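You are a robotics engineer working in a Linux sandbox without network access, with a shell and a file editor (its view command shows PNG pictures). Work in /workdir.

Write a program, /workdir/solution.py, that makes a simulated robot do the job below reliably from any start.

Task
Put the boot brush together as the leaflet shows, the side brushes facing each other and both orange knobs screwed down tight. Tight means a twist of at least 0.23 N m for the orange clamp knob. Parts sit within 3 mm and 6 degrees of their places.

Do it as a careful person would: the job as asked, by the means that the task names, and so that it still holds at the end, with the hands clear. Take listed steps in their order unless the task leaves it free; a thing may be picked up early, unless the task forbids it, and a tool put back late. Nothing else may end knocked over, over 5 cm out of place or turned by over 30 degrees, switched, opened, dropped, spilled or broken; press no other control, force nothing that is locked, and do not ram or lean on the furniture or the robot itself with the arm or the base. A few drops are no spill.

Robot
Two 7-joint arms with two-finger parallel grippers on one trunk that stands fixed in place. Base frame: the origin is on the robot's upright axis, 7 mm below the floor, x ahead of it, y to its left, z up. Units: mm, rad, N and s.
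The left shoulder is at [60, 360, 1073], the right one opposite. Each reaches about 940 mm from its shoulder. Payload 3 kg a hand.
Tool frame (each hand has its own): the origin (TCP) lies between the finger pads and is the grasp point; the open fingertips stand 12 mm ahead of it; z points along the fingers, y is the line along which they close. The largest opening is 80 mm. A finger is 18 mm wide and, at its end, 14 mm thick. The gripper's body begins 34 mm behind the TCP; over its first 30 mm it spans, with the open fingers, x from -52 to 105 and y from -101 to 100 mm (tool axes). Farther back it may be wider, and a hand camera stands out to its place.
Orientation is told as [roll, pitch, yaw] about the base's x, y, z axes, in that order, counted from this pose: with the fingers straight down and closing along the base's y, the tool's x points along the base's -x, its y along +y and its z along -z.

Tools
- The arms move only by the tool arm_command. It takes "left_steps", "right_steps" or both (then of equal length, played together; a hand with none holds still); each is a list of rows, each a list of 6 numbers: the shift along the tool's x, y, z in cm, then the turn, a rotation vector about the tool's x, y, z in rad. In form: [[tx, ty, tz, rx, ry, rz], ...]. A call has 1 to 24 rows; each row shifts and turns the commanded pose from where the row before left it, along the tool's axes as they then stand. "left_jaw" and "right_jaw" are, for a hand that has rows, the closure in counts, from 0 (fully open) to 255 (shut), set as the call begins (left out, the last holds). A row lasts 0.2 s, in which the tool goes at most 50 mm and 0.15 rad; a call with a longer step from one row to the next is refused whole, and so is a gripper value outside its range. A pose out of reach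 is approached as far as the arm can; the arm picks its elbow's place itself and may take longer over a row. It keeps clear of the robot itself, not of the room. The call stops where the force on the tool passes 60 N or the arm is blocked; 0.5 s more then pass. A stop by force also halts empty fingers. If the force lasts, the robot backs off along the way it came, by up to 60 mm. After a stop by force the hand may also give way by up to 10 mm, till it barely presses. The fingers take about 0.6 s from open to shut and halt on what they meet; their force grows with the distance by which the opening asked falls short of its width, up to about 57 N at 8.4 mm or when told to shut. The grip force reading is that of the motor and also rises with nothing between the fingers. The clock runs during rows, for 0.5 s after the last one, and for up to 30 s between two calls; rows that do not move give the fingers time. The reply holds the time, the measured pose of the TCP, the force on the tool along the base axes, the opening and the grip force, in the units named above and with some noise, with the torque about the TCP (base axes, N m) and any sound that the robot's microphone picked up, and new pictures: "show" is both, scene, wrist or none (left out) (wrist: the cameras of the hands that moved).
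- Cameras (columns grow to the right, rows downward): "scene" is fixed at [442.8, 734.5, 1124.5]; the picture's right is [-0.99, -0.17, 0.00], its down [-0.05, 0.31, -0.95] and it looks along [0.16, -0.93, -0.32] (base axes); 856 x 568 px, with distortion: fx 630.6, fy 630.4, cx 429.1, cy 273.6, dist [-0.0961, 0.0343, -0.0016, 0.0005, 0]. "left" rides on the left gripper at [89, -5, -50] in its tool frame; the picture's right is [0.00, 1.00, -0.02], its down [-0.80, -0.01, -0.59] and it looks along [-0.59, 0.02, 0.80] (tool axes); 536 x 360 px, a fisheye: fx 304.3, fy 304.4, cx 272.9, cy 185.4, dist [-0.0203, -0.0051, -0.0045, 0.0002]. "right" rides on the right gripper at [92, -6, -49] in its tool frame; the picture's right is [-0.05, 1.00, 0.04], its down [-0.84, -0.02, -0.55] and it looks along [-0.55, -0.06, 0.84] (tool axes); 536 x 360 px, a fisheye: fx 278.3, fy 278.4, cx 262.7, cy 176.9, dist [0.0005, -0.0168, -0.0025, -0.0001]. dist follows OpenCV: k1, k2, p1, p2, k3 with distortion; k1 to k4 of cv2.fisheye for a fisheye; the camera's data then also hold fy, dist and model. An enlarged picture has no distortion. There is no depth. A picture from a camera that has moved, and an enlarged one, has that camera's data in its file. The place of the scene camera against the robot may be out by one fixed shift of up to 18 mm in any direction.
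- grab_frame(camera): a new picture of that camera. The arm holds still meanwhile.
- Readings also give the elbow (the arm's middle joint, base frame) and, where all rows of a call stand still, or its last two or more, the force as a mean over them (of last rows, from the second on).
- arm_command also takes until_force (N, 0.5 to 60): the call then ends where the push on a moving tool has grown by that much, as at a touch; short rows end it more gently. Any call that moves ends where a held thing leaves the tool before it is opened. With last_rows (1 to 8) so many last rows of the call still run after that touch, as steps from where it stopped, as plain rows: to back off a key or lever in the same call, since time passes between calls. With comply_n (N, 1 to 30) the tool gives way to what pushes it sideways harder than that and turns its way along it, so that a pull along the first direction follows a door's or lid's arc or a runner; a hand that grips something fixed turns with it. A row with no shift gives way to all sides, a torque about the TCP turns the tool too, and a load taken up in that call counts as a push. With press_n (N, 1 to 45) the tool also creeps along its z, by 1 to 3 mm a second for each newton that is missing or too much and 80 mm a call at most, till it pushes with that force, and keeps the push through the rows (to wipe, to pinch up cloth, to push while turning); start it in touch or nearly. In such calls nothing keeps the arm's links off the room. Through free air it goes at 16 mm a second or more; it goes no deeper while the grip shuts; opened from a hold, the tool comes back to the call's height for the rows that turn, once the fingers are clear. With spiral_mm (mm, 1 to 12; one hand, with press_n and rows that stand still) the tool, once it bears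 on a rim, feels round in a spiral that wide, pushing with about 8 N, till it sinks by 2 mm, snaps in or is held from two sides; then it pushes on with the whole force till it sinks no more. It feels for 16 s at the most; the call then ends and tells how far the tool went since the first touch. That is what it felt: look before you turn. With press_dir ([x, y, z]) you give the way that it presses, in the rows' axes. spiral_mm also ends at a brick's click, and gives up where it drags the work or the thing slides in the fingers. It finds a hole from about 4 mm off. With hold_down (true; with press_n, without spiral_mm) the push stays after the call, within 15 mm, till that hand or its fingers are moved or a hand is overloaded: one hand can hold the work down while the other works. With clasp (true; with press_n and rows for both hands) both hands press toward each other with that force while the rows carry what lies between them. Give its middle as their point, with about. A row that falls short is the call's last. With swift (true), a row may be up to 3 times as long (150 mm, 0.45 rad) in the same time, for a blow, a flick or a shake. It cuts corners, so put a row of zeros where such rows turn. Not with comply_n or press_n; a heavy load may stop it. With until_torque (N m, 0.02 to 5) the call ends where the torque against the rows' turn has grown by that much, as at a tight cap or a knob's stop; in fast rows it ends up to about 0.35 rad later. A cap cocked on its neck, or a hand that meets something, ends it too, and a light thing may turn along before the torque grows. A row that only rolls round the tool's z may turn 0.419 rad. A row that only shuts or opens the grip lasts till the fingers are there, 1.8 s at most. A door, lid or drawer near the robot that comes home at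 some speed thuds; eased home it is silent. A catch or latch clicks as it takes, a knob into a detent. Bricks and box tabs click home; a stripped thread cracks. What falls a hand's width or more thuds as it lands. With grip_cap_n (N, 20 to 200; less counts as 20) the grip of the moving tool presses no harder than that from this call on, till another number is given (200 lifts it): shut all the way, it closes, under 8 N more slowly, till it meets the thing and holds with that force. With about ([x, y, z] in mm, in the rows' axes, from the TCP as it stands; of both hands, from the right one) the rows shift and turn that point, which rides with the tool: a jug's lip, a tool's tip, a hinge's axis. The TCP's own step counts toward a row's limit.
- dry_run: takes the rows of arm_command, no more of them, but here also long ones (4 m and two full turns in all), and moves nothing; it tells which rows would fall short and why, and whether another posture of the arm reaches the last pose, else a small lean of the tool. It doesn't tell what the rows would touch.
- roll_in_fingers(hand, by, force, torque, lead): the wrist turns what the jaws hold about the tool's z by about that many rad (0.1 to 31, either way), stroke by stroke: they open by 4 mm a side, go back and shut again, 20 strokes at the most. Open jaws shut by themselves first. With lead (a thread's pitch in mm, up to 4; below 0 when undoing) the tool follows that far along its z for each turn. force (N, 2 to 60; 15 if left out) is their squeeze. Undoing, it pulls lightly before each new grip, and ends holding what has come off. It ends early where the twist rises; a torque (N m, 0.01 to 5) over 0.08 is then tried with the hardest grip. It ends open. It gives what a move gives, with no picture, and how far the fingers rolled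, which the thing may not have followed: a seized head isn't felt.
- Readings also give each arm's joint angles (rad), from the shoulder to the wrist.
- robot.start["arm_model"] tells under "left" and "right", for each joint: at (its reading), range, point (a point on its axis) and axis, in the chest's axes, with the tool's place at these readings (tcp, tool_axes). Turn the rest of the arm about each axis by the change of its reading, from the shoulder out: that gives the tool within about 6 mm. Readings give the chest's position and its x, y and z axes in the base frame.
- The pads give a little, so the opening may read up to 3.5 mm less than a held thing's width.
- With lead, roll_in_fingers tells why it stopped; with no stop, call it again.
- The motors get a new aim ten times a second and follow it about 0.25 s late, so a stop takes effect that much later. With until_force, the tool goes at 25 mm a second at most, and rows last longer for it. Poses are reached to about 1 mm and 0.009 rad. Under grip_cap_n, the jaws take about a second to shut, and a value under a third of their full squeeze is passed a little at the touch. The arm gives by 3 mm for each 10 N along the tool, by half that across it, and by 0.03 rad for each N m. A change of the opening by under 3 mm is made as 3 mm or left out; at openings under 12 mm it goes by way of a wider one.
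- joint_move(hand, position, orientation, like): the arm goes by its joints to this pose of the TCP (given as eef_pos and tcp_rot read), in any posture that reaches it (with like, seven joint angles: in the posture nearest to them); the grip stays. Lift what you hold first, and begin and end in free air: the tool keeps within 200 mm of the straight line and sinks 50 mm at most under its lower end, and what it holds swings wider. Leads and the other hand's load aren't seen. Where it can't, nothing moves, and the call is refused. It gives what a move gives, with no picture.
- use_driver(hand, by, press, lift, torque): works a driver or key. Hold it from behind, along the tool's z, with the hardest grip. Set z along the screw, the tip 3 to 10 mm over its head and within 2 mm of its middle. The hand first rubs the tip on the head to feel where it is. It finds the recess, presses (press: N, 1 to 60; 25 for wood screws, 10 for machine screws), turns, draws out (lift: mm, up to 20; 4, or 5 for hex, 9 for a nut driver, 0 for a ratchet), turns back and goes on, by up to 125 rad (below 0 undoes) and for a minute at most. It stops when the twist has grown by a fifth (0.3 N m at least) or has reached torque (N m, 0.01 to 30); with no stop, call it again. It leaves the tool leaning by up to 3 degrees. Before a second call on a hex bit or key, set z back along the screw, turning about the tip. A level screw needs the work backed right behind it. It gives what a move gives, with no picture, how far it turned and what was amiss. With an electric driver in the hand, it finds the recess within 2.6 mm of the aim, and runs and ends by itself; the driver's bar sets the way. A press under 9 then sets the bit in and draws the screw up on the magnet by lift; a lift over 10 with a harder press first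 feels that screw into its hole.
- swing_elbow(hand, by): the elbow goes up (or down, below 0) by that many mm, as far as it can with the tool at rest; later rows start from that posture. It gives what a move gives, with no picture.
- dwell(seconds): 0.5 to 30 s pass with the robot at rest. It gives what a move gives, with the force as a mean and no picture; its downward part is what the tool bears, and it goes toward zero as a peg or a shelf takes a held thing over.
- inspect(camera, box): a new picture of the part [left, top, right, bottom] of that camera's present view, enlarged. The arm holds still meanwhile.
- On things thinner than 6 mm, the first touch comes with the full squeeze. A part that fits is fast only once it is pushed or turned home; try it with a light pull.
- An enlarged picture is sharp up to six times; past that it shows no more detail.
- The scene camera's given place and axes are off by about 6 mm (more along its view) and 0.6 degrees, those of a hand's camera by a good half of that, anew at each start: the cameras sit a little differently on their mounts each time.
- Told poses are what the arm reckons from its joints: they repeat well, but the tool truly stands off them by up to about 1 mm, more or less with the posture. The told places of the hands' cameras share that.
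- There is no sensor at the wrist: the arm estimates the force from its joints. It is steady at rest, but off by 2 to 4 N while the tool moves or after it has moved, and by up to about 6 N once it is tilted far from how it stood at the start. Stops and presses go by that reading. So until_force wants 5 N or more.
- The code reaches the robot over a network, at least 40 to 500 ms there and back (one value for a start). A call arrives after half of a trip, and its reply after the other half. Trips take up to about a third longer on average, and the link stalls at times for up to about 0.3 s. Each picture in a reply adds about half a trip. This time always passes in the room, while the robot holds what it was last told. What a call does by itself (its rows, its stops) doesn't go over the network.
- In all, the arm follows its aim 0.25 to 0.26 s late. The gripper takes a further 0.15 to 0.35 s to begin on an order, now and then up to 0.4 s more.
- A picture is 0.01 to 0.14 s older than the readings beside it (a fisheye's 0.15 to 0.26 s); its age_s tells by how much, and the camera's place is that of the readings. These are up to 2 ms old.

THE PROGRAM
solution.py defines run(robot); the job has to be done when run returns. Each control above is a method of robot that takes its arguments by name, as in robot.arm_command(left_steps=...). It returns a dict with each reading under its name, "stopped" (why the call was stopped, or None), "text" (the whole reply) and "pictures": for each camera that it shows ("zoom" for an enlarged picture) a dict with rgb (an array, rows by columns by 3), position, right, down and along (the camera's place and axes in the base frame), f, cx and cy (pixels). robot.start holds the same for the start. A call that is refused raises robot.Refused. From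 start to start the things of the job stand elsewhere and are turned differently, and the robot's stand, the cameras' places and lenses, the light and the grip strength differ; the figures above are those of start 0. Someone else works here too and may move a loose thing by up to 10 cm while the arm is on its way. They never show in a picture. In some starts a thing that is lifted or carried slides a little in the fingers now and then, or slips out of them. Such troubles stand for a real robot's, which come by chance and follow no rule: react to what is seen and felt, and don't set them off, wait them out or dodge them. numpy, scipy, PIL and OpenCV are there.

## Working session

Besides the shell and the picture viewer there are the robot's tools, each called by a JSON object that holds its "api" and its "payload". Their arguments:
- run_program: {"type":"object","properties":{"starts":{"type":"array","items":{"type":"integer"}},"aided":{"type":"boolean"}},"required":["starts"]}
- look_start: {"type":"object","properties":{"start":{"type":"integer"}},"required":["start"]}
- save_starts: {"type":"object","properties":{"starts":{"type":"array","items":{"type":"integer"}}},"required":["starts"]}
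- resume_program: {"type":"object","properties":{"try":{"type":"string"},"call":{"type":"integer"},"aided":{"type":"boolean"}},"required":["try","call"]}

Start 0 reads:
time_s: 0.0
left_eef_pos: [633.8, 210.3, 1118.1]
left_tcp_rot: [-0.002, 0.0, 0.0]
left_ft_force: [0.0, 0.0, 0.0]
left_ft_torque: [0.0, 0.0, 0.0]
left_grip_width: 79.9
left_finger_force: 0.1
left_joint angles: [0.175, 0.108, 0.084, 1.81, -0.009, 1.223, 0.262]
left_elbow: [173.0, 333.0, 1378.0]
right_eef_pos: [448.1, -320.0, 1020.2]
right_tcp_rot: [0.0, 0.0, 0.002]
right_ft_force: [0.0, 0.0, 0.0]
right_ft_torque: [0.0, 0.0, 0.0]
right_grip_width: 79.9
right_finger_force: 0.0
right_joint angles: [0.021, -0.421, 0.08, 2.644, 0.04, 0.916, 0.07]
right_elbow: [6.1, -355.2, 1394.8]
chest position: [-0.0, 0.0, 1073.0]
chest axes: [[1.0, 0.0004, 0.0], [-0.0004, 1.0, 0.0], [0.0, 0.0, 1.0]]
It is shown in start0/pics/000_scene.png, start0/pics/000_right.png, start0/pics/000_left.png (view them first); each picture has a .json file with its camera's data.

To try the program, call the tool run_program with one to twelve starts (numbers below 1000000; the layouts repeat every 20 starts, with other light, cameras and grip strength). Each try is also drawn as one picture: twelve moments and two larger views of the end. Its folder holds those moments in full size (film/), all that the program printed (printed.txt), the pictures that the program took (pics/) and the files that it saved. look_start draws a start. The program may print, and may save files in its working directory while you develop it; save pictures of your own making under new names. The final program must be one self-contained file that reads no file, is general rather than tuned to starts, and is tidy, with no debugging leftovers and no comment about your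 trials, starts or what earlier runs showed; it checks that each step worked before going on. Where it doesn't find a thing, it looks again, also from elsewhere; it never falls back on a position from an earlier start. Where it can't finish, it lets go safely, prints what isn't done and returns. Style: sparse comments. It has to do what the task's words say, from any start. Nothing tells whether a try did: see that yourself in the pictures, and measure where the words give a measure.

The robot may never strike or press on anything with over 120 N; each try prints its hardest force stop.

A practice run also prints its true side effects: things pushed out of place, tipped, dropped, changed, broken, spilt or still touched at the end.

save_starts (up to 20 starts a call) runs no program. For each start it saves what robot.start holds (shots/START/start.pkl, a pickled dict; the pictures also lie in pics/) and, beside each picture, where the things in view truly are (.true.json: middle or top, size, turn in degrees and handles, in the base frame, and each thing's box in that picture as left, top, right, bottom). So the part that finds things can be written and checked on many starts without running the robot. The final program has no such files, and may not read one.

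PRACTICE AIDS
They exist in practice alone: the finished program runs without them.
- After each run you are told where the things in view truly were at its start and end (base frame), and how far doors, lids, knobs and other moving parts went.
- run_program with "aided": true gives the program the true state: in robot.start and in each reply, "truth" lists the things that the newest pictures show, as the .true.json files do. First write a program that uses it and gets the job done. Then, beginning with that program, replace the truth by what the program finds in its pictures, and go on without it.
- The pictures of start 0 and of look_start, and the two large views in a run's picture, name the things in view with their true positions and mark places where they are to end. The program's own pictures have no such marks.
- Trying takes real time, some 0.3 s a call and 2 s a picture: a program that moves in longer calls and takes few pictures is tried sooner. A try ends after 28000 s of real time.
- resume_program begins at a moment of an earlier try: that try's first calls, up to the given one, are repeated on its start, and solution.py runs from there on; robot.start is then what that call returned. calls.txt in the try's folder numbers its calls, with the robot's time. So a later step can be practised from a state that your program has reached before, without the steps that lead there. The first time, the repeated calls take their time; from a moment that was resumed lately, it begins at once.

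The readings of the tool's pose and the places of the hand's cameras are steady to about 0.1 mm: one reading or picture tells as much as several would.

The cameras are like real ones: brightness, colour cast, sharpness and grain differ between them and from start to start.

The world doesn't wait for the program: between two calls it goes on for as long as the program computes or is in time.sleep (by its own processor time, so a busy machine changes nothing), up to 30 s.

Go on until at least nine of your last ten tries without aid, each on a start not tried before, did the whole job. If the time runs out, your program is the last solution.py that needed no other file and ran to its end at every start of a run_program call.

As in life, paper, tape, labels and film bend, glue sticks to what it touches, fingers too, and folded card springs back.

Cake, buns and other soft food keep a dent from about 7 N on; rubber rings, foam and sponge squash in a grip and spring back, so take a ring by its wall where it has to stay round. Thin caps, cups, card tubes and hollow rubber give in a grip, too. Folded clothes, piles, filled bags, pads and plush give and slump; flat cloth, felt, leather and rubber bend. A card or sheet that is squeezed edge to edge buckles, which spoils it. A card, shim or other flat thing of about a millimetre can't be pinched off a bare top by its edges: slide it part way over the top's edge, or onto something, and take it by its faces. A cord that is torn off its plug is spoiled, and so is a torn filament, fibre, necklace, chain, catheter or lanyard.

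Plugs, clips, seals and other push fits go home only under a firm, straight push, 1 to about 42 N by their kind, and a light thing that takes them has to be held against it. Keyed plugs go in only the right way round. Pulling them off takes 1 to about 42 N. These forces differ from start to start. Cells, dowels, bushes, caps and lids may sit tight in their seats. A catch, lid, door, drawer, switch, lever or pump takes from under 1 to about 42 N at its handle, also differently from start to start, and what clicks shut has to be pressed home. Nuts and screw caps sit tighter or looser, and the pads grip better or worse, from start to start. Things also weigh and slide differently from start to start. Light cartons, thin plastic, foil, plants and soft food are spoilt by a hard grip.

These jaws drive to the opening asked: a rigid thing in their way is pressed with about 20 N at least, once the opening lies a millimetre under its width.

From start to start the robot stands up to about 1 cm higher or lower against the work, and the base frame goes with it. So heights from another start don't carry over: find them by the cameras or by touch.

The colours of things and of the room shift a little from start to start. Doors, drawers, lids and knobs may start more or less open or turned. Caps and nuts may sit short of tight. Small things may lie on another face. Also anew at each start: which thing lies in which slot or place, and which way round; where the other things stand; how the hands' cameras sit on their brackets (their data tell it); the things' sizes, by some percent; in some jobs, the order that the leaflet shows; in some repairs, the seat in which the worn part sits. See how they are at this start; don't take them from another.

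```bash
cd /workdir; ls -laR . | head -50; cat start0/pics/*.json; nproc; free -g
```

```text
.:
total 16
drwxr-xr-x  4 agent agent 4096 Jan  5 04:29 .
drwxr-xr-x 22 root  root  4096 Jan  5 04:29 ..
drwxr-xr-x  2 agent agent 4096 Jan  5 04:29 pics
drwxr-xr-x  3 agent agent 4096 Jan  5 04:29 start0

./pics:
total 8
drwxr-xr-x 2 agent agent 4096 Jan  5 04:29 .
drwxr-xr-x 4 agent agent 4096 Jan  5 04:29 ..

./start0:
total 12
drwxr-xr-x 3 agent agent 4096 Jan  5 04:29 .
drwxr-xr-x 4 agent agent 4096 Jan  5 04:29 ..
drwxr-xr-x 2 agent agent 4096 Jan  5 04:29 pics

./start0/pics:
total 1236
drwxr-xr-x 2 agent agent   4096 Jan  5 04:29 .
drwxr-xr-x 3 agent agent   4096 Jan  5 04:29 ..
-rw-r--r-- 1 agent agent    275 Jan  1  1970 000_left.json
-rw-r--r-- 1 agent agent 276983 Jan  1  1970 000_left.png
-rw-r--r-- 1 agent agent    277 Jan  1  1970 000_right.json
-rw-r--r-- 1 agent agent 275250 Jan  1  1970 000_right.png
-rw-r--r-- 1 agent agent    273 Jan  1  1970 000_scene.json
-rw-r--r-- 1 agent agent 684046 Jan  1  1970 000_scene.png
{"position": [545.6, 205.8, 1167.6], "right": [-0.0008, 0.9998, 0.0211], "down": [0.8046, -0.0119, 0.5937], "along": [0.5938, 0.0175, -0.8045], "f": 304.3, "cx": 272.9, "cy": 185.4, "fy": 304.4, "dist": [-0.0203, -0.0051, -0.0045, 0.0002], "model": "fisheye", "age_s": 0.185}{"position": [354.3, -325.2, 1068.8], "right": [0.0498, 0.9979, -0.0405], "down": [0.8365, -0.0195, 0.5476], "along": [0.5457, -0.0611, -0.8357], "f": 278.3, "cx": 262.7, "cy": 176.9, "fy": 278.4, "dist": [0.0005, -0.0168, -0.0025, -0.0001], "model": "fisheye", "age_s": 0.184}{"position": [442.8, 734.5, 1124.5], "right": [-0.9855, -0.17, 0.0], "down": [-0.0538, 0.3119, -0.9486], "along": [0.1612, -0.9348, -0.3165], "f": 630.6, "cx": 429.1, "cy": 273.6, "fy": 630.4, "dist": [-0.0961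, 0.0343, -0.0016, 0.0005, 0], "model": "radial", "age_s": 0.12}2
               total        used        free      shared  buff/cache   available
Mem:               3           0           3           0           0           3
Swap:              0           0           0
```

View /workdir/start0/pics/000_scene.png

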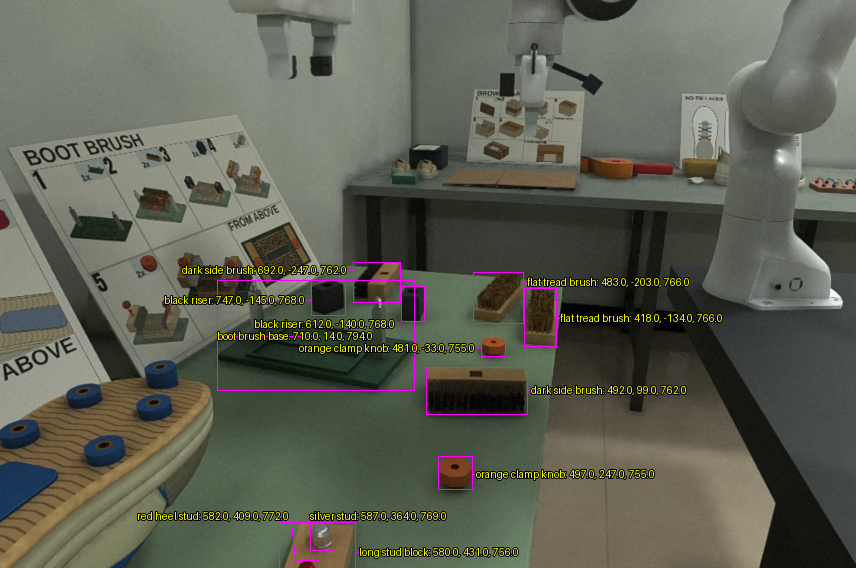

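View /workdir/start0/pics/000_right.png

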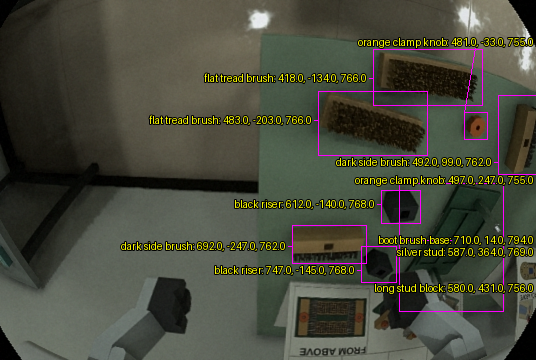

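View /workdir/start0/pics/000_left.png

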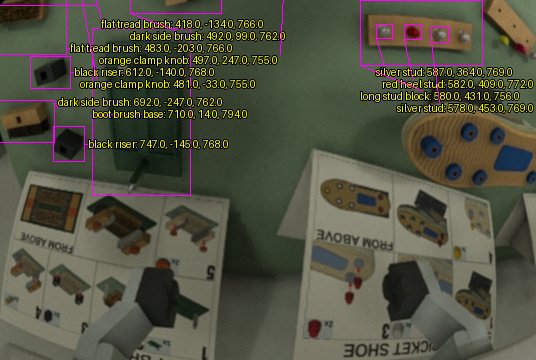

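{"api": "save_starts", "payload": {"starts": [0,1,2,3,4,5,6,7,8,9,10,11,12,13,14,15,16,17,18,19]}}

```text
shots/0: start.pkl, pics/000_scene.true.json, pics/000_right.true.json, pics/000_left.true.json
shots/1: start.pkl, pics/000_scene.true.json, pics/000_right.true.json, pics/000_left.true.json
shots/2: start.pkl, pics/000_scene.true.json, pics/000_right.true.json, pics/000_left.true.json
shots/3: start.pkl, pics/000_scene.true.json, pics/000_right.true.json, pics/000_left.true.json
shots/4: start.pkl, pics/000_scene.true.json, pics/000_right.true.json, pics/000_left.true.json
shots/5: start.pkl, pics/000_scene.true.json, pics/000_right.true.json, pics/000_left.true.json
shots/6: start.pkl, pics/000_scene.true.json, pics/000_right.true.json, pics/000_left.true.json
shots/7: start.pkl, pics/000_scene.true.json, pics/000_right.true.json, pics/000_left.true.json
shots/8: start.pkl, pics/000_scene.true.json, pics/000_right.true.json, pics/000_left.true.json
shots/9: start.pkl, pics/000_scene.true.json, pics/000_right.true.json, pics/000_left.true.json
shots/10: start.pkl, pics/000_scene.true.json, pics/000_right.true.json, pics/000_left.true.json
shots/11: start.pkl, pics/000_scene.true.json, pics/000_right.true.json, pics/000_left.true.json
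shots/12: start.pkl, pics/000_scene.true.json, pics/000_right.true.json, pics/000_left.true.json
shots/13: start.pkl, pics/000_scene.true.json, pics/000_right.true.json, pics/000_left.true.json
shots/14: start.pkl, pics/000_scene.true.json, pics/000_right.true.json, pics/000_left.true.json
shots/15: start.pkl, pics/000_scene.true.json, pics/000_right.true.json, pics/000_left.true.json
shots/16: start.pkl, pics/000_scene.true.json, pics/000_right.true.json, pics/000_left.true.json
shots/17: start.pkl, pics/000_scene.true.json, pics/000_right.true.json, pics/000_left.true.json
shots/18: start.pkl, pics/000_scene.true.json, pics/000_right.true.json, pics/000_left.true.json
shots/19: start.pkl, pics/000_scene.true.json, pics/000_right.true.json, pics/000_left.true.json
```

```bash
cd /workdir; cat > solution.py <<'E'
def run(robot):
    print({k:v for k,v in robot.start.items() if k not in('pictures',)})
    for b in ([0,110,330,400],[30,160,140,250],[110,150,200,240],[170,135,280,220],[80,250,200,360],[165,230,265,320],[220,200,320,300],[200,250,440,400],[300,250,440,330],[460,260,570,365],[415,350,540,430],[425,445,485,495]):
        r=robot.inspect(camera='scene',box=b)
    print(r['text'], {k:v for k,v in r['pictures']['zoom'].items() if k!='rgb'})
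E
python3 -c "import cv2,scipy,numpy,sys;print(cv2.__version__,scipy.__version__,numpy.__version__,sys.version)"; pip list 2>/dev/null
```

```text
4.12.0 1.16.1 2.3.5 3.13.15 (main, Aug  5 2026, 12:25:43) [GCC 15.3.0]
```

{"api": "run_program", "payload": {"starts": [0], "aided": true}}

```text
start 0: the program ran to its end; ended at 6 s after 12 calls; force stops 0; side effects: none; picture: runs/002_start0/film.png
truly, at the start (base frame, mm): boot brush base middle [710.0, 14.0, 794.0], turned -10.0 degrees; flat tread brush middle [418.0, -134.0, 766.0], turned 88.0 degrees; black riser middle [612.0, -140.0, 768.0], turned -179.0 degrees; dark side brush middle [492.0, 99.0, 762.0], turned 97.0 degrees; flat tread brush middle [483.0, -203.0, 766.0], turned 76.0 degrees; black riser middle [747.0, -145.0, 768.0], turned -32.0 degrees; dark side brush middle [692.0, -247.0, 762.0], turned -1.0 degrees; orange clamp knob middle [497.0, 247.0, 755.0], turned -51.0 degrees; orange clamp knob middle [481.0, -33.0, 755.0], turned -58.0 degrees; silver stud middle [587.0, 364.0, 769.0], turned -84.0 degrees; red heel stud middle [582.0, 409.0, 772.0], turned -84.0 degrees; long stud block middle [580.0, 431.0, 756.0], turned -84.0 degrees; silver stud middle [578.0, 453.0, 769.0], turned -84.0 degrees
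truly, at the end (base frame, mm): boot brush base middle [710.0, 14.0, 794.0], turned -10.0 degrees; flat tread brush middle [418.0, -134.0, 766.0], turned 88.0 degrees; black riser middle [612.0, -140.0, 768.0], turned -179.0 degrees; dark side brush middle [492.0, 99.0, 762.0], turned 97.0 degrees; flat tread brush middle [483.0, -203.0, 766.0], turned 76.0 degrees; black riser middle [747.0, -145.0, 768.0], turned -32.0 degrees; dark side brush middle [692.0, -247.0, 762.0], turned -1.0 degrees; orange clamp knob middle [497.0, 247.0, 755.0], turned -51.0 degrees; orange clamp knob middle [481.0, -33.0, 755.0], turned -58.0 degrees; silver stud middle [587.0, 364.0, 769.0], turned -84.0 degrees; red heel stud middle [582.0, 409.0, 772.0], turned -84.0 degrees; long stud block middle [580.0, 431.0, 756.0], turned -84.0 degrees; silver stud middle [578.0, 453.0, 769.0], turned -84.0 degrees
, 755.0], 'size': [32.0, 32.0, 16.0], 'yaw': -58.0, 'tilt': 0, 'foot_top_z': [747.0, 763.0]}, {'name': 'silver stud', 'centre': [587.0, 364.0, 769.0], 'size': [18.0, 18.0, 20.0], 'yaw': -84.0, 'tilt': 0, 'foot_top_z': [760.0, 779.0]}, {'name': 'red heel stud', 'centre': [582.0, 409.0, 772.0], 'size': [18.0, 18.0, 24.0], 'yaw': -84.0, 'tilt': 0, 'foot_top_z': [760.0, 784.0]}, {'name': 'long stud block', 'centre': [580.0, 431.0, 756.0], 'size': [175.0, 44.0, 18.0], 'yaw': -84.0, 'tilt': 0, 'foot_top_z': [747.0, 765.0]}, {'name': 'silver stud', 'centre': [578.0, 453.0, 769.0], 'size': [18.0, 18.0, 20.0], 'yaw': -84.0, 'tilt': 0, 'foot_top_z': [760.0, 779.0]}], 'arm_model': {'left': {'at': [0.17488, 0.10838, 0.08412, 1.80991, -0.00855, 1.2233, 0.26128], 'range': [[-2.86234, 2.86234], [-1.72788, 1.72788], [-2.86234, 2.86234], [0.10472, 3.03687], [-2.86234, 2.86234], [-0.57596, 3.12414],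 [-3.64774, 2.07694]], 'point': [[60.0, 360.0, 0.0], [60.0, 360.0, 0.0], [93.7, 354.0, 314.1], [172.9, 333.0, 305.3], [549.0, 233.0, 252.2], [549.0, 233.0, 252.2], [634.0, 210.1, 145.2]], 'axis': [[0.0, 0.0, -1.0], [0.1741, 0.9847, 0.0], [-0.1065, 0.0188, -0.9941], [0.2558, 0.9667, -0.0091], [-0.9083, 0.2435, 0.3402], [0.2586, 0.966, -0.001], [-0.0001, 0.001, 1.0]], 'slides': [False, False, False, False, False, False, False], 'tcp': [634.0, 210.0, 45.2], 'tool_axes': [[-1.0, 0.0004, -0.0001], [0.0004, 1.0, -0.001], [0.0001, -0.001, -1.0]]}, 'right': {'at': [0.02164, -0.41975, 0.08029, 2.6433, 0.04067, 0.91682, 0.06912], 'range': [[-2.86234, 2.86234], [-1.72788, 1.72788], [-2.86234, 2.86234], [0.10472, 3.03687], [-2.86234, 2.86234], [-0.57596, 3.12414], [-3.64774, 2.07694]], 'point': [[60.0, -360.0, 0.0], [60.0, -360.0, 0.0], [-68.8, -362.8, 288.6], [6.2, -354.6, 322.1], [360.1, -326.4, 154.0], [360.1, -326.4, 154.0], [447.9, -320.3, 47.1]], 'axis': [[0.0, 0.0, 1.0], [-0.0216, 0.9998, 0.0], [-0.4075, -0.0088, 0.9132], [-0.0947, 0.995, -0.0327], [0.792, 0.0554, -0.608], [-0.0701, 0.9975, -0.0004], [0.0004, -0.0004, -1.0]], 'slides': [False, False, False, False, False, False, False], 'tcp': [447.9, -320.3, -52.9], 'tool_axes': [[-1.0, -0.001, -0.0004], [-0.001, 1.0, -0.0004], [0.0004, -0.0004, -1.0]]}}}
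11.00 times; it has an f, cx and cy of its own {'position': array([ 442.8,  734.5, 1124.5]), 'right': array([-0.9855, -0.17  ,  0.    ]), 'down': array([-0.0538,  0.3119, -0.9486]), 'along': array([ 0.1612, -0.9348, -0.3165]), 'f': 6937.0, 'cx': 139.2, 'cy': -1902.1, 'age_s': 0.114}
```

```bash
cd /workdir; ls runs/* runs/*/pics; cat runs/002_start0/printed.txt | head -c 6000; cat shots/0/pics/000_scene.true.json
```

```text
runs/002_start0:
calls.txt
film
film.png
pics
printed.txt
solution.py

runs/002_start0/pics:
000_left.json
000_left.png
000_right.json
000_right.png
000_scene.json
000_scene.png
001_zoom.json
001_zoom.png
002_zoom.json
002_zoom.png
003_zoom.json
003_zoom.png
004_zoom.json
004_zoom.png
005_zoom.json
005_zoom.png
006_zoom.json
006_zoom.png
007_zoom.json
007_zoom.png
008_zoom.json
008_zoom.png
009_zoom.json
009_zoom.png
010_zoom.json
010_zoom.png
011_zoom.json
011_zoom.png
012_zoom.json
012_zoom.png
{'stopped': None, 'text': 'time_s: 0.0\nleft_eef_pos: [633.8, 210.3, 1118.1]\nleft_tcp_rot: [-0.002, 0.0, 0.0]\nleft_ft_force: [0.0, 0.0, 0.0]\nleft_ft_torque: [0.0, 0.0, 0.0]\nleft_grip_width: 79.9\nleft_finger_force: 0.1\nleft_joint angles: [0.175, 0.108, 0.084, 1.81, -0.009, 1.223, 0.262]\nleft_elbow: [173.0, 333.0, 1378.0]\nright_eef_pos: [448.1, -320.0, 1020.2]\nright_tcp_rot: [0.0, 0.0, 0.002]\nright_ft_force: [0.0, 0.0, 0.0]\nright_ft_torque: [0.0, 0.0, 0.0]\nright_grip_width: 79.9\nright_finger_force: 0.0\nright_joint angles: [0.021, -0.421, 0.08, 2.644, 0.04, 0.916, 0.07]\nright_elbow: [6.1, -355.2, 1394.8]\nchest position: [-0.0, 0.0, 1073.0]\nchest axes: [[1.0, 0.0004, 0.0], [-0.0004, 1.0, 0.0], [0.0, 0.0, 1.0]]', 'time_s': 0.0, 'left_eef_pos': [633.8, 210.3, 1118.1], 'left_tcp_rot': [-0.002, 0.0, 0.0], 'left_ft_force': [0.0, 0.0, 0.0], 'left_ft_torque':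 [0.0, 0.0, 0.0], 'left_grip_width': 79.9, 'left_finger_force': 0.1, 'left_joint angles': [0.175, 0.108, 0.084, 1.81, -0.009, 1.223, 0.262], 'left_elbow': [173.0, 333.0, 1378.0], 'right_eef_pos': [448.1, -320.0, 1020.2], 'right_tcp_rot': [0.0, 0.0, 0.002], 'right_ft_force': [0.0, 0.0, 0.0], 'right_ft_torque': [0.0, 0.0, 0.0], 'right_grip_width': 79.9, 'right_finger_force': 0.0, 'right_joint angles': [0.021, -0.421, 0.08, 2.644, 0.04, 0.916, 0.07], 'right_elbow': [6.1, -355.2, 1394.8], 'chest position': [-0.0, 0.0, 1073.0], 'chest axes': [[1.0, 0.0004, 0.0], [-0.0004, 1.0, 0.0], [0.0, 0.0, 1.0]], 'truth': [{'name': 'boot brush base', 'centre': [710.0, 14.0, 794.0], 'size': [228.0, 125.0, 94.0], 'yaw': -10.0, 'tilt': 0, 'foot_top_z': [747.0, 841.0]}, {'name': 'flat tread brush', 'centre': [418.0, -134.0, 766.0], 'size': [133.0, 42.0, 38.0], 'yaw': 88.0, 'tilt': 0, 'foot_top_z': [747.0, 785.0]}, {'name': 'black riser', 'centre': [612.0, -140.0, 768.0], 'size': [29.0, 42.0, 41.0], 'yaw': -179.0, 'tilt': 0, 'foot_top_z': [747.0, 788.0]}, {'name': 'dark side brush', 'centre': [492.0, 99.0, 762.0], 'size': [53.0, 114.0, 30.0], 'yaw': 97.0, 'tilt': 0, 'foot_top_z': [747.0, 778.0]}, {'name': 'flat tread brush', 'centre': [483.0, -203.0, 766.0], 'size': [133.0, 42.0, 38.0], 'yaw': 76.0, 'tilt': 0, 'foot_top_z': [747.0, 785.0]}, {'name': 'black riser', 'centre': [747.0, -145.0, 768.0], 'size': [29.0, 42.0, 41.0], 'yaw': -32.0, 'tilt': 0, 'foot_top_z': [747.0, 788.0]}, {'name': 'dark side brush', 'centre': [692.0, -247.0, 762.0], 'size': [53.0, 114.0, 30.0], 'yaw': -1.0, 'tilt': 0, 'foot_top_z': [747.0, 778.0]}, {'name': 'orange clamp knob', 'centre': [497.0, 247.0, 755.0], 'size': [32.0, 32.0, 16.0], 'yaw': -51.0, 'tilt': 0, 'foot_top_z': [747.0, 763.0]}, {'name': 'orange clamp knob',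 'centre': [481.0, -33.0, 755.0], 'size': [32.0, 32.0, 16.0], 'yaw': -58.0, 'tilt': 0, 'foot_top_z': [747.0, 763.0]}, {'name': 'silver stud', 'centre': [587.0, 364.0, 769.0], 'size': [18.0, 18.0, 20.0], 'yaw': -84.0, 'tilt': 0, 'foot_top_z': [760.0, 779.0]}, {'name': 'red heel stud', 'centre': [582.0, 409.0, 772.0], 'size': [18.0, 18.0, 24.0], 'yaw': -84.0, 'tilt': 0, 'foot_top_z': [760.0, 784.0]}, {'name': 'long stud block', 'centre': [580.0, 431.0, 756.0], 'size': [175.0, 44.0, 18.0], 'yaw': -84.0, 'tilt': 0, 'foot_top_z': [747.0, 765.0]}, {'name': 'silver stud', 'centre': [578.0, 453.0, 769.0], 'size': [18.0, 18.0, 20.0], 'yaw': -84.0, 'tilt': 0, 'foot_top_z': [760.0, 779.0]}], 'arm_model': {'left': {'at': [0.17488, 0.10838, 0.08412, 1.80991, -0.00855, 1.2233, 0.26128], 'range': [[-2.86234, 2.86234], [-1.72788, 1.72788], [-2.86234, 2.86234], [0.10472, 3.03687], [-2.86234, 2.86234], [-0.57596, 3.12414], [-3.64774, 2.07694]], 'point': [[60.0, 360.0, 0.0], [60.0, 360.0, 0.0], [93.7, 354.0, 314.1], [172.9, 333.0, 305.3], [549.0, 233.0, 252.2], [549.0, 233.0, 252.2], [634.0, 210.1, 145.2]], 'axis': [[0.0, 0.0, -1.0], [0.1741, 0.9847, 0.0], [-0.1065, 0.0188, -0.9941], [0.2558, 0.9667, -0.0091], [-0.9083, 0.2435, 0.3402], [0.2586, 0.966, -0.001], [-0.0001, 0.001, 1.0]], 'slides': [False, False, False, False, False, False, False], 'tcp': [634.0, 210.0, 45.2], 'tool_axes': [[-1.0, 0.0004, -0.0001], [0.0004, 1.0, -0.001], [0.0001, -0.001, -1.0]]}, 'right': {'at': [0.02164, -0.41975, 0.08029, 2.6433, 0.04067, 0.91682, 0.06912], 'range': [[-2.86234, 2.86234], [-1.72788, 1.72788], [-2.86234, 2.86234], [0.10472, 3.03687], [-2.86234, 2.86234], [-0.57596, 3.12414], [-3.64774, 2.07694]], 'point': [[60.0, -360.0, 0.0], [60.0, -360.0, 0.0], [-68.8, -362.8, 288.6], [6.2, -354.6, 322.1],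 [360.1, -326.4, 154.0], [360.1, -326.4, 154.0], [447.9, -320.3, 47.1]], 'axis': [[0.0, 0.0, 1.0], [-0.0216, 0.9998, 0.0], [-0.4075, -0.0088, 0.9132], [-0.0947, 0.995, -0.0327], [0.792, 0.0554, -0.608], [-0.0701, 0.9975, -0.0004], [0.0004, -0.0004, -1.0]], 'slides': [False, False, False, False, False, False, False], 'tcp': [447.9, -320.3, -52.9], 'tool_axes': [[-1.0, -0.001, -0.0004], [-0.001, 1.0, -0.0004], [0.0004, -0.0004, -1.0]]}}}
11.00 times; it has an f, cx and cy of its own {'position': array([ 442.8,  734.5, 1124.5]), 'right': array([-0.9855, -0.17  ,  0.    ]), 'down': array([-0.0538,  0.3119, -0.9486]), 'along': array([ 0.1612, -0.9348, -0.3165]), 'f': 6937.0, 'cx': 139.2, 'cy': -1902.1, 'age_s': 0.114}
{"time_s": 0.0, "things": [{"name": "boot brush base", "centre": [710.0, 14.0, 794.0], "size": [228.0, 125.0, 94.0], "yaw": -10.0, "tilt": 0, "foot_top_z": [747.0, 841.0], "box": [217, 280, 414, 390]}, {"name": "flat tread brush", "centre": [418.0, -134.0, 766.0], "size": [133.0, 42.0, 38.0], "yaw": 88.0, "tilt": 0, "foot_top_z": [747.0, 785.0], "box": [524, 288, 556, 346]}, {"name": "black riser", "centre": [612.0, -140.0, 768.0], "size": [29.0, 42.0, 41.0], "yaw": -179.0, "tilt": 0, "foot_top_z": [747.0, 788.0], "box": [401, 286, 424, 321]}, {"name": "dark side brush", "centre": [492.0, 99.0, 762.0], "size": [53.0, 114.0, 30.0], "yaw": 97.0, "tilt": 0, "foot_top_z": [747.0, 778.0], "box": [426, 367, 527, 414]}, {"name": "flat tread brush", "centre": [483.0, -203.0, 766.0], "size": [133.0, 42.0, 38.0], "yaw": 76.0, "tilt": 0, "foot_top_z": [747.0, 785.0], "box": [473, 272, 523, 323]}, {"name": "black riser", "centre": [747.0, -145.0, 768.0], "size": [29.0, 42.0, 41.0], "yaw": -32.0, "tilt": 0, "foot_top_z": [747.0, 788.0], "box": [311, 280, 345, 315]}, {"name":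 "dark side brush", "centre": [692.0, -247.0, 762.0], "size": [53.0, 114.0, 30.0], "yaw": -1.0, "tilt": 0, "foot_top_z": [747.0, 778.0], "box": [353, 262, 400, 302]}, {"name": "orange clamp knob", "centre": [497.0, 247.0, 755.0], "size": [32.0, 32.0, 16.0], "yaw": -51.0, "tilt": 0, "foot_top_z": [747.0, 763.0], "box": [438, 456, 472, 489]}, {"name": "orange clamp knob", "centre": [481.0, -33.0, 755.0], "size": [32.0, 32.0, 16.0], "yaw": -58.0, "tilt": 0, "foot_top_z": [747.0, 763.0], "box": [481, 337, 505, 356]}, {"name": "silver stud", "centre": [587.0, 364.0, 769.0], "size": [18.0, 18.0, 20.0], "yaw": -84.0, "tilt": 0, "foot_top_z": [760.0, 779.0], "box": [310, 523, 333, 550]}, {"name": "red heel stud", "centre": [582.0, 409.0, 772.0], "size": [18.0, 18.0, 24.0], "yaw": -84.0, "tilt": 0, "foot_top_z": [760.0, 784.0], "box": [295, 560, 319, 580]}, {"name": "long stud block", "centre": [580.0, 431.0, 756.0], "size": [175.0, 44.0, 18.0], "yaw": -84.0, "tilt": 0, "foot_top_z": [747.0, 765.0], "box": [279, 522, 355, 580]}, {"name": "silver stud", "centre": [578.0, 453.0, 769.0], "size": [18.0, 18.0, 20.0], "yaw": -84.0, "tilt": 0, "foot_top_z": [760.0, 779.0]}]}
```

View /workdir/runs/002_start0/pics/001_zoom.png

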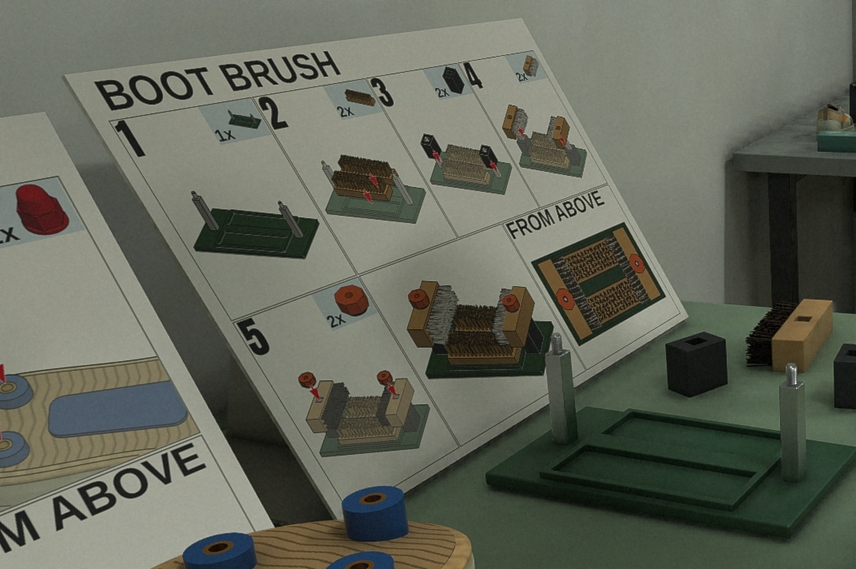

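```bash
cd /workdir; mkdir -p tmp; cat > mont.py <<'E'
import sys,cv2,numpy as np
def mont(out,files,cols=3,w=520,gamma=0.75,label=True):
    ims=[]
    for f in files:
        im=cv2.imread(f) if isinstance(f,str) else f
        s=w/im.shape[1]
        im=cv2.resize(im,(w,int(im.shape[0]*s)),interpolation=cv2.INTER_AREA if s<1 else cv2.INTER_CUBIC)
        im=(255*(im/255.)**gamma).astype(np.uint8)
        if label and isinstance(f,str): cv2.putText(im,f[-38:],(3,12),0,0.4,(0,255,255),1)
        ims.append(im)
    rows=[]
    for i in range(0,len(ims),cols):
        r=ims[i:i+cols];h=max(x.shape[0] for x in r)
        r=[np.pad(x,((0,h-x.shape[0]),(0,0),(0,0))) for x in r]+[np.zeros((h,w,3),np.uint8)]*(cols-len(r))
        rows.append(np.hstack(r))
    cv2.imwrite(out,np.vstack(rows))
if __name__=='__main__':
    mont(sys.argv[1],sys.argv[4:],int(sys.argv[2]),int(sys.argv[3]))
E
python3 mont.py tmp/a.png 3 520 runs/002_start0/pics/00[2-7]_zoom.png;python3 mont.py tmp/b.png 2 700 runs/002_start0/pics/00[8-9]_zoom.png runs/002_start0/pics/01[01]*_zoom.png; file runs/002_start0/pics/*png
```

```text
bash: file: command not found
```

View /workdir/tmp/a.png

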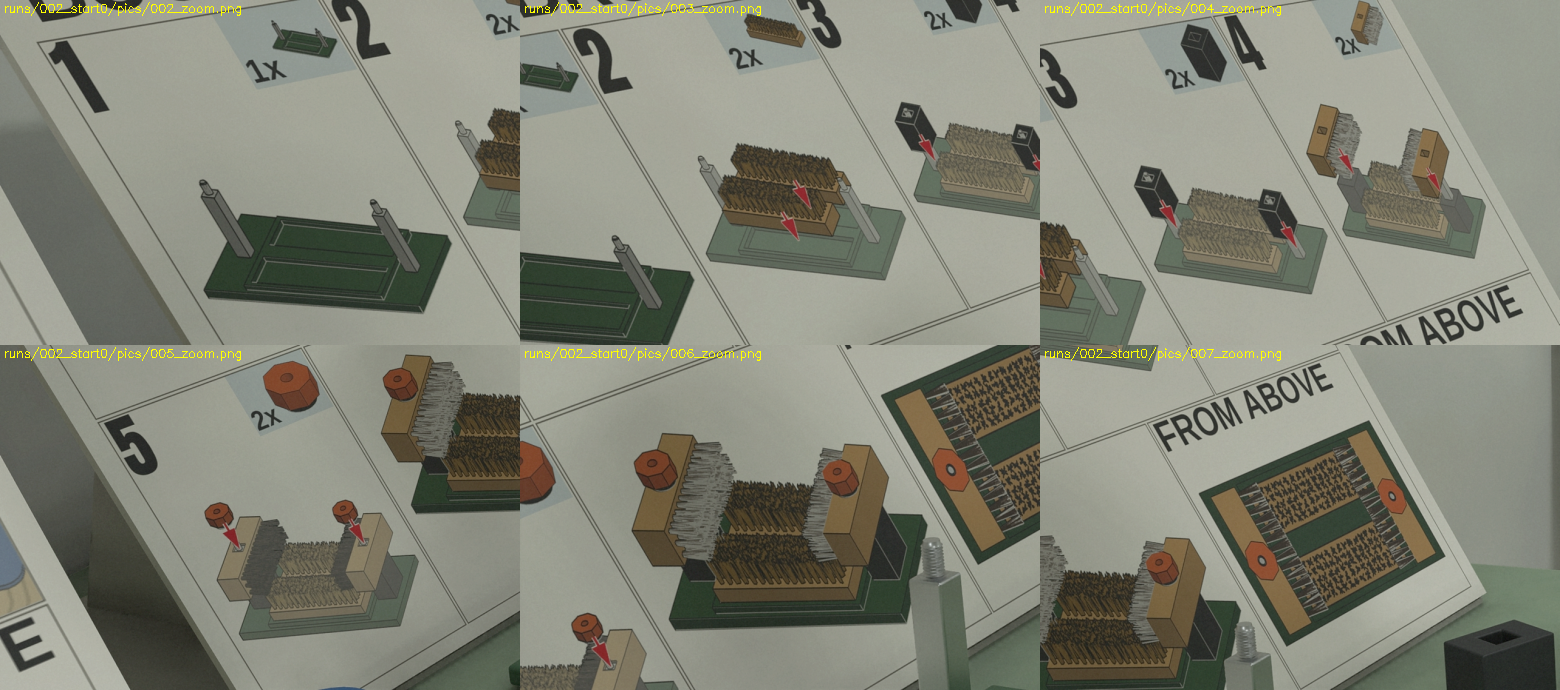

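View /workdir/tmp/b.png

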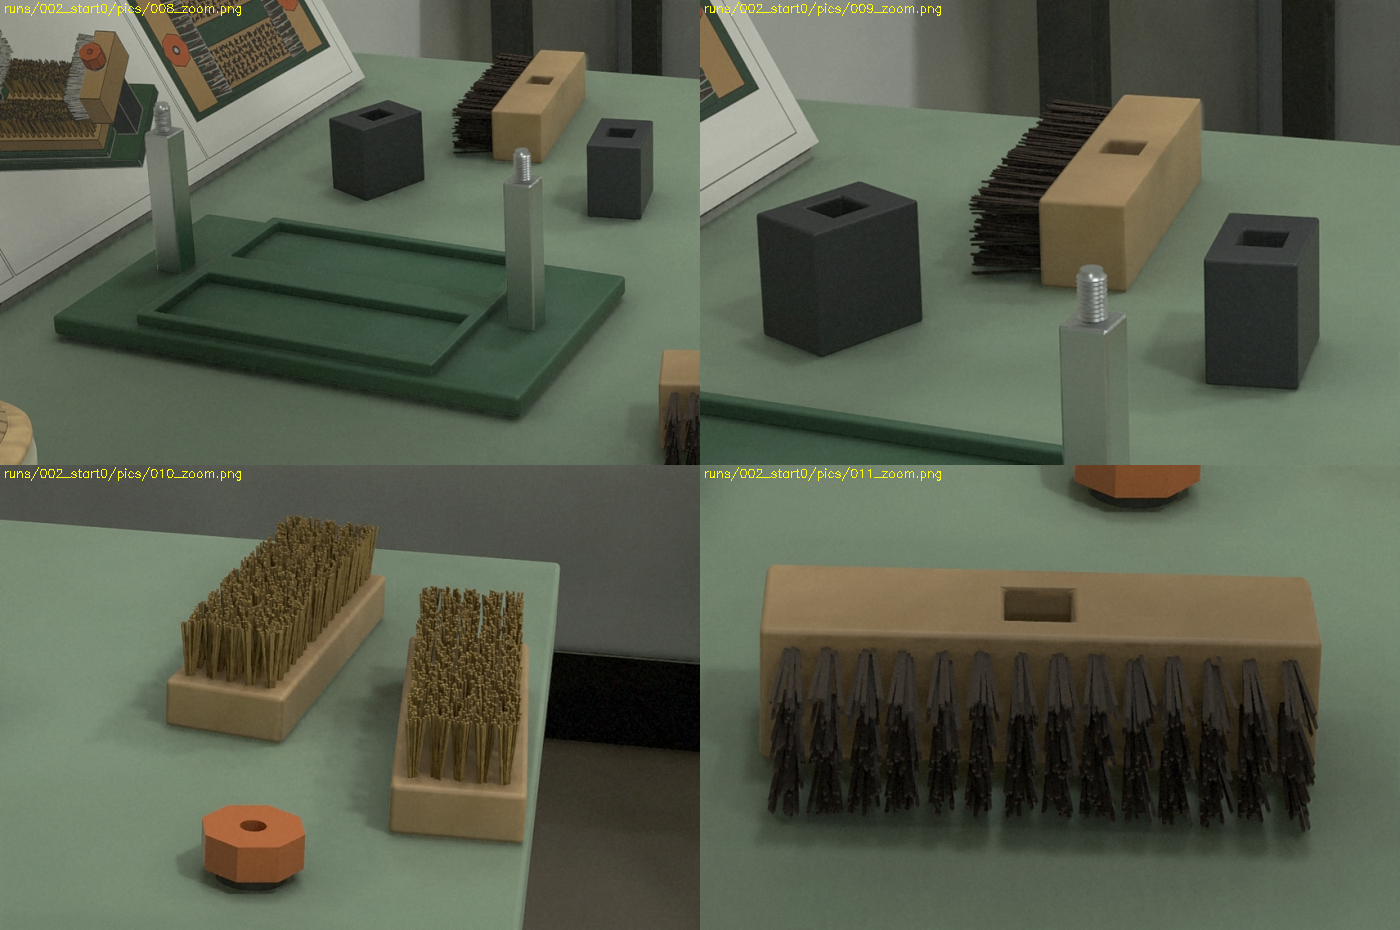

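```bash
cd /workdir; cat > lay.py <<'E'
import pickle,numpy as np,cv2
ims=[]
for s in range(20):
    d=pickle.load(open(f'shots/{s}/start.pkl','rb'))
    import json
    T={}
    for c in('scene','left','right'):
        for t in json.load(open(f'shots/{s}/pics/000_{c}.true.json'))['things']:
            T[(t['name'],tuple(t['centre']))]=t
    p=d['pictures']['scene']
    print(s,'cam',p['position'],p['along'],'L',d['left_eef_pos'],d['left_tcp_rot'],'R',d['right_eef_pos'])
    seen=set()
    im=np.full((330,400,3),255,np.uint8)
    P=lambda x,y:(int(200-y*0.36),int(330-(x-150)*0.36))
    for t in T.values():
        if t['name'] not in seen and any(k in t['name'] for k in('brush','riser','knob')): print('    ',t['name'][:12],t['size'],end='')
        if t['tilt']: print('TILT',t)
        if 'base' in t['name']: print(t['centre'],t['yaw'],t['foot_top_z'],end='')
        seen.add(t['name'])
        a=np.radians(t['yaw']);R=np.array([[np.cos(a),-np.sin(a)],[np.sin(a),np.cos(a)]])
        q=[np.array(t['centre'][:2])+R@(np.array(k)*np.array(t['size'][:2])/2) for k in((1,1),(1,-1),(-1,-1),(-1,1))]
        col={'boot brush base':(0,120,0),'flat tread brush':(0,180,220),'black riser':(0,0,0),'dark side brush':(120,60,30),'orange clamp knob':(0,80,255)}.get(t['name'],(200,0,200))
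        cv2.polylines(im,[np.array([P(*x) for x in q])],True,col,1)
        cv2.line(im,P(*t['centre'][:2]),P(*((q[0]+q[1])/2)),col,1)
    print()
    cv2.putText(im,str(s),(5,20),0,0.7,(0,0,0),2);cv2.rectangle(im,(0,0),(399,329),(128,128,128))
    ims.append(im)
cv2.imwrite('tmp/a.png',np.vstack([np.hstack(ims[i:i+5]) for i in range(0,20,5)]))
E
python3 lay.py; python3 mont.py tmp/b.png 4 480 $(for i in $(seq 0 19); do echo shots/$i/pics/000_scene.png; done)
```

```text
0 cam [ 442.8  734.5 1124.5] [ 0.1612 -0.9348 -0.3165] L [633.8, 210.3, 1118.1] [-0.002, 0.0, 0.0] R [448.1, -320.0, 1020.2]
     boot brush b [228.0, 125.0, 94.0][710.0, 14.0, 794.0] -10.0 [747.0, 841.0]     flat tread b [133.0, 42.0, 38.0]     black riser [29.0, 42.0, 41.0]     dark side br [53.0, 114.0, 30.0]     orange clamp [32.0, 32.0, 16.0]
1 cam [ 263.7 -713.4 1116.5] [ 0.2918  0.9117 -0.2891] L [615.1, 308.1, 1028.9] [0.0, 0.0, 0.0] R [602.0, -287.3, 1114.4]
     boot brush b [237.0, 131.0, 98.0][634.0, 96.0, 794.0] 46.0 [745.0, 843.0]     flat tread b [138.0, 44.0, 40.0]     black riser [30.0, 44.0, 43.0]     dark side br [55.0, 119.0, 32.0]     orange clamp [34.0, 34.0, 17.0]     boot brush l [442.0, 203.0, 279.0]
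2 cam [ 197.5  727.7 1171.9] [ 0.4781 -0.7918 -0.3801] L [571.7, 315.8, 1061.8] [-0.002, -0.002, 0.002] R [586.4, -255.6, 1097.7]
     boot brush b [238.0, 131.0, 98.0][641.0, -8.0, 790.0] -53.0 [741.0, 839.0]     flat tread b [139.0, 44.0, 40.0]     black riser [30.0, 44.0, 43.0]     dark side br [56.0, 119.0, 32.0]     orange clamp [34.0, 34.0, 17.0]     boot brush l [432.0, 198.0, 273.0]
3 cam [ 157.5  636.5 1196.8] [ 0.3976 -0.8391 -0.3713] L [406.0, 59.7, 1047.7] [0.0, 0.0, 0.0] R [415.5, -353.9, 1055.5]
     boot brush b [230.0, 126.0, 95.0][612.0, -75.0, 793.0] -92.0 [745.0, 840.0]     flat tread b [134.0, 42.0, 38.0]     black riser [29.0, 42.0, 41.0]     dark side br [54.0, 115.0, 31.0]     orange clamp [33.0, 33.0, 16.0]
4 cam [ 433.6 -844.5 1145.8] [ 0.189   0.9298 -0.3158] L [643.0, 150.3, 1075.6] [0.0, 0.0, 0.002] R [538.2, -342.7, 1058.0]
     boot brush b [226.0, 124.0, 93.0][711.0, -88.0, 781.0] 87.0 [734.0, 827.0]     flat tread b [132.0, 41.0, 38.0]     black riser [28.0, 41.0, 40.0]     dark side br [53.0, 113.0, 30.0]     orange clamp [32.0, 32.0, 16.0]
5 cam [  24.4  701.9 1255. ] [ 0.5522 -0.7332 -0.3968] L [550.9, 161.1, 1112.6] [0.0, 0.0, 0.0] R [476.8, -240.7, 1086.3]
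     boot brush b [224.0, 123.0, 92.0][576.0, -19.0, 794.0] -86.0 [748.0, 840.0]     flat tread b [130.0, 41.0, 37.0]     black riser [28.0, 41.0, 40.0]     dark side br [52.0, 112.0, 30.0]     orange clamp [32.0, 32.0, 16.0]     boot brush l [453.0, 208.0, 286.0]
6 cam [ 371.5  820.1 1188.7] [ 0.2226 -0.9156 -0.3348] L [539.4, 236.2, 1017.8] [0.0, 0.0, 0.0] R [515.2, -270.5, 1022.2]
     boot brush b [230.0, 127.0, 95.0][743.0, -73.0, 786.0] -107.0 [739.0, 834.0]     flat tread b [134.0, 42.0, 38.0]     black riser [29.0, 42.0, 41.0]     dark side br [54.0, 115.0, 31.0]     orange clamp [33.0, 33.0, 16.0]
7 cam [ 164.8  653.9 1191.7] [ 0.387  -0.8497 -0.3581] L [661.0, 121.7, 1113.8] [0.0, 0.0, 0.0] R [561.9, -375.7, 1112.1]
     boot brush b [223.0, 123.0, 92.0][676.0, -72.0, 789.0] 81.0 [743.0, 835.0]     flat tread b [130.0, 41.0, 37.0]     black riser [28.0, 41.0, 40.0]     dark side br [52.0, 111.0, 30.0]     orange clamp [32.0, 32.0, 16.0]     boot brush l [404.0, 185.0, 255.0]
8 cam [ 176.3  733.  1269.7] [ 0.4025 -0.8085 -0.4294] L [589.4, 238.9, 1056.8] [0.0, 0.0, 0.0] R [435.3, -277.8, 1104.1]
     boot brush b [239.0, 131.0, 99.0][655.0, -3.0, 793.0] -88.0 [744.0, 842.0]     flat tread b [139.0, 44.0, 40.0]     black riser [30.0, 44.0, 43.0]     dark side br [56.0, 119.0, 32.0]     orange clamp [34.0, 34.0, 17.0]
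9 cam [ 154.5  828.  1075.3] [ 0.4619 -0.8602 -0.216 ] L [535.2, 349.3, 1102.7] [0.0, 0.0, 0.0] R [621.9, -157.8, 1116.4]
     boot brush b [230.0, 127.0, 95.0][680.0, 35.0, 788.0] -133.0 [741.0, 836.0]     flat tread b [134.0, 42.0, 38.0]     black riser [29.0, 42.0, 41.0]     dark side br [54.0, 115.0, 31.0]     orange clamp [33.0, 33.0, 16.0]
10 cam [ 121.2 -657.4 1063.7] [ 0.4794  0.8493 -0.221 ] L [504.1, 286.3, 1111.4] [0.0, 0.0, -0.002] R [524.2, -204.0, 1111.6]
     boot brush b [238.0, 131.0, 98.0][607.0, 10.0, 785.0] 10.0 [736.0, 834.0]     flat tread b [139.0, 44.0, 40.0]     black riser [30.0, 44.0, 43.0]     dark side br [56.0, 119.0, 32.0]     orange clamp [34.0, 34.0, 17.0]
11 cam [ 287.6 -725.3 1168.3] [ 0.2448  0.9027 -0.3537] L [560.9, 329.9, 1073.4] [0.0, 0.0, 0.0] R [644.1, -149.2, 1080.4]
     boot brush b [239.0, 131.0, 99.0][619.0, 22.0, 791.0] 160.0 [742.0, 841.0]     flat tread b [139.0, 44.0, 40.0]     black riser [30.0, 44.0, 43.0]     dark side br [56.0, 119.0, 32.0]     orange clamp [34.0, 34.0, 17.0]     boot brush l [388.0, 178.0, 245.0]
12 cam [ 118.  -630.4 1163.5] [ 0.5591  0.766  -0.3171] L [540.3, 295.4, 1021.2] [0.0, 0.0, 0.0] R [603.1, -324.4, 1070.4]
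     boot brush b [223.0, 122.0, 92.0][672.0, 97.0, 788.0] -68.0 [742.0, 834.0]     flat tread b [130.0, 41.0, 37.0]     black riser [28.0, 41.0, 40.0]     dark side br [52.0, 111.0, 30.0]     orange clamp [32.0, 32.0, 16.0]
13 cam [ 285.6  777.5 1178.7] [ 0.3192 -0.8833 -0.3435] L [528.2, 175.7, 1091.5] [0.0, 0.0, -0.002] R [559.8, -254.8, 1063.0]
     boot brush b [235.0, 129.0, 97.0][691.0, 9.0, 796.0] -124.0 [747.0, 844.0]     flat tread b [137.0, 43.0, 39.0]     black riser [29.0, 43.0, 42.0]     dark side br [55.0, 117.0, 31.0]     orange clamp [33.0, 33.0, 17.0]
14 cam [-154.6 1013.5 1137.5] [ 0.5607 -0.8083 -0.1797] L [469.0, 266.8, 1122.9] [0.0, 0.0, -0.002] R [503.0, -191.2, 1075.7]
     boot brush b [232.0, 128.0, 96.0][571.0, 5.0, 792.0] -100.0 [744.0, 840.0]     flat tread b [136.0, 43.0, 39.0]     black riser [29.0, 43.0, 42.0]     dark side br [54.0, 116.0, 31.0]     orange clamp [33.0, 33.0, 16.0]
15 cam [ 519.7  645.7 1150.5] [ 0.1461 -0.9309 -0.3347] L [613.6, 25.1, 1125.9] [0.0, 0.0, 0.0] R [436.1, -370.8, 1048.8]
     boot brush b [237.0, 130.0, 98.0][768.0, -138.0, 791.0] 100.0 [742.0, 840.0]     flat tread b [138.0, 43.0, 40.0]     black riser [30.0, 43.0, 42.0]     dark side br [55.0, 119.0, 32.0]     orange clamp [34.0, 34.0, 17.0]
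16 cam [ 132.5 -705.9 1079.7] [ 0.5283  0.8192 -0.2231] L [537.1, 171.7, 1065.3] [0.0, 0.0, 0.002] R [581.4, -363.6, 1058.8]
     boot brush b [224.0, 123.0, 93.0][675.0, -22.0, 784.0] 97.0 [738.0, 831.0]     flat tread b [131.0, 41.0, 37.0]     black riser [28.0, 41.0, 40.0]     dark side br [52.0, 112.0, 30.0]     orange clamp [32.0, 32.0, 16.0]
17 cam [ 168.3  624.8 1086.4] [ 0.5603 -0.7957 -0.2299] L [636.4, 178.7, 1050.5] [0.0, 0.0, -0.002] R [507.1, -251.6, 1020.5]
     boot brush b [225.0, 124.0, 93.0][614.0, -79.0, 790.0] -69.0 [743.0, 836.0]     flat tread b [131.0, 41.0, 37.0]     black riser [28.0, 41.0, 40.0]     dark side br [52.0, 112.0, 30.0]     orange clamp [32.0, 32.0, 16.0]
18 cam [ 191.1 1021.6 1336.3] [ 0.2868 -0.8712 -0.3984] L [657.1, 184.3, 1103.4] [0.0, 0.0, 0.0] R [570.2, -256.3, 1026.3]
     boot brush b [230.0, 126.0, 95.0][672.0, -2.0, 778.0] -170.0 [731.0, 825.0]     flat tread b [134.0, 42.0, 38.0]     black riser [29.0, 42.0, 41.0]     dark side br [54.0, 115.0, 31.0]     orange clamp [33.0, 33.0, 16.0]     boot brush l [439.0, 202.0, 278.0]
19 cam [ 102.5  771.3 1260.9] [ 0.416  -0.7994 -0.4336] L [543.5, 375.5, 1066.4] [0.0, 0.0, 0.0] R [527.7, -107.5, 1052.8]
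     boot brush b [237.0, 130.0, 98.0][588.0, 92.0, 782.0] -95.0 [733.0, 831.0]     flat tread b [138.0, 43.0, 40.0]     black riser [30.0, 43.0, 42.0]     dark side br [55.0, 119.0, 32.0]     orange clamp [34.0, 34.0, 17.0]     boot brush l [452.0, 207.0, 286.0]
```

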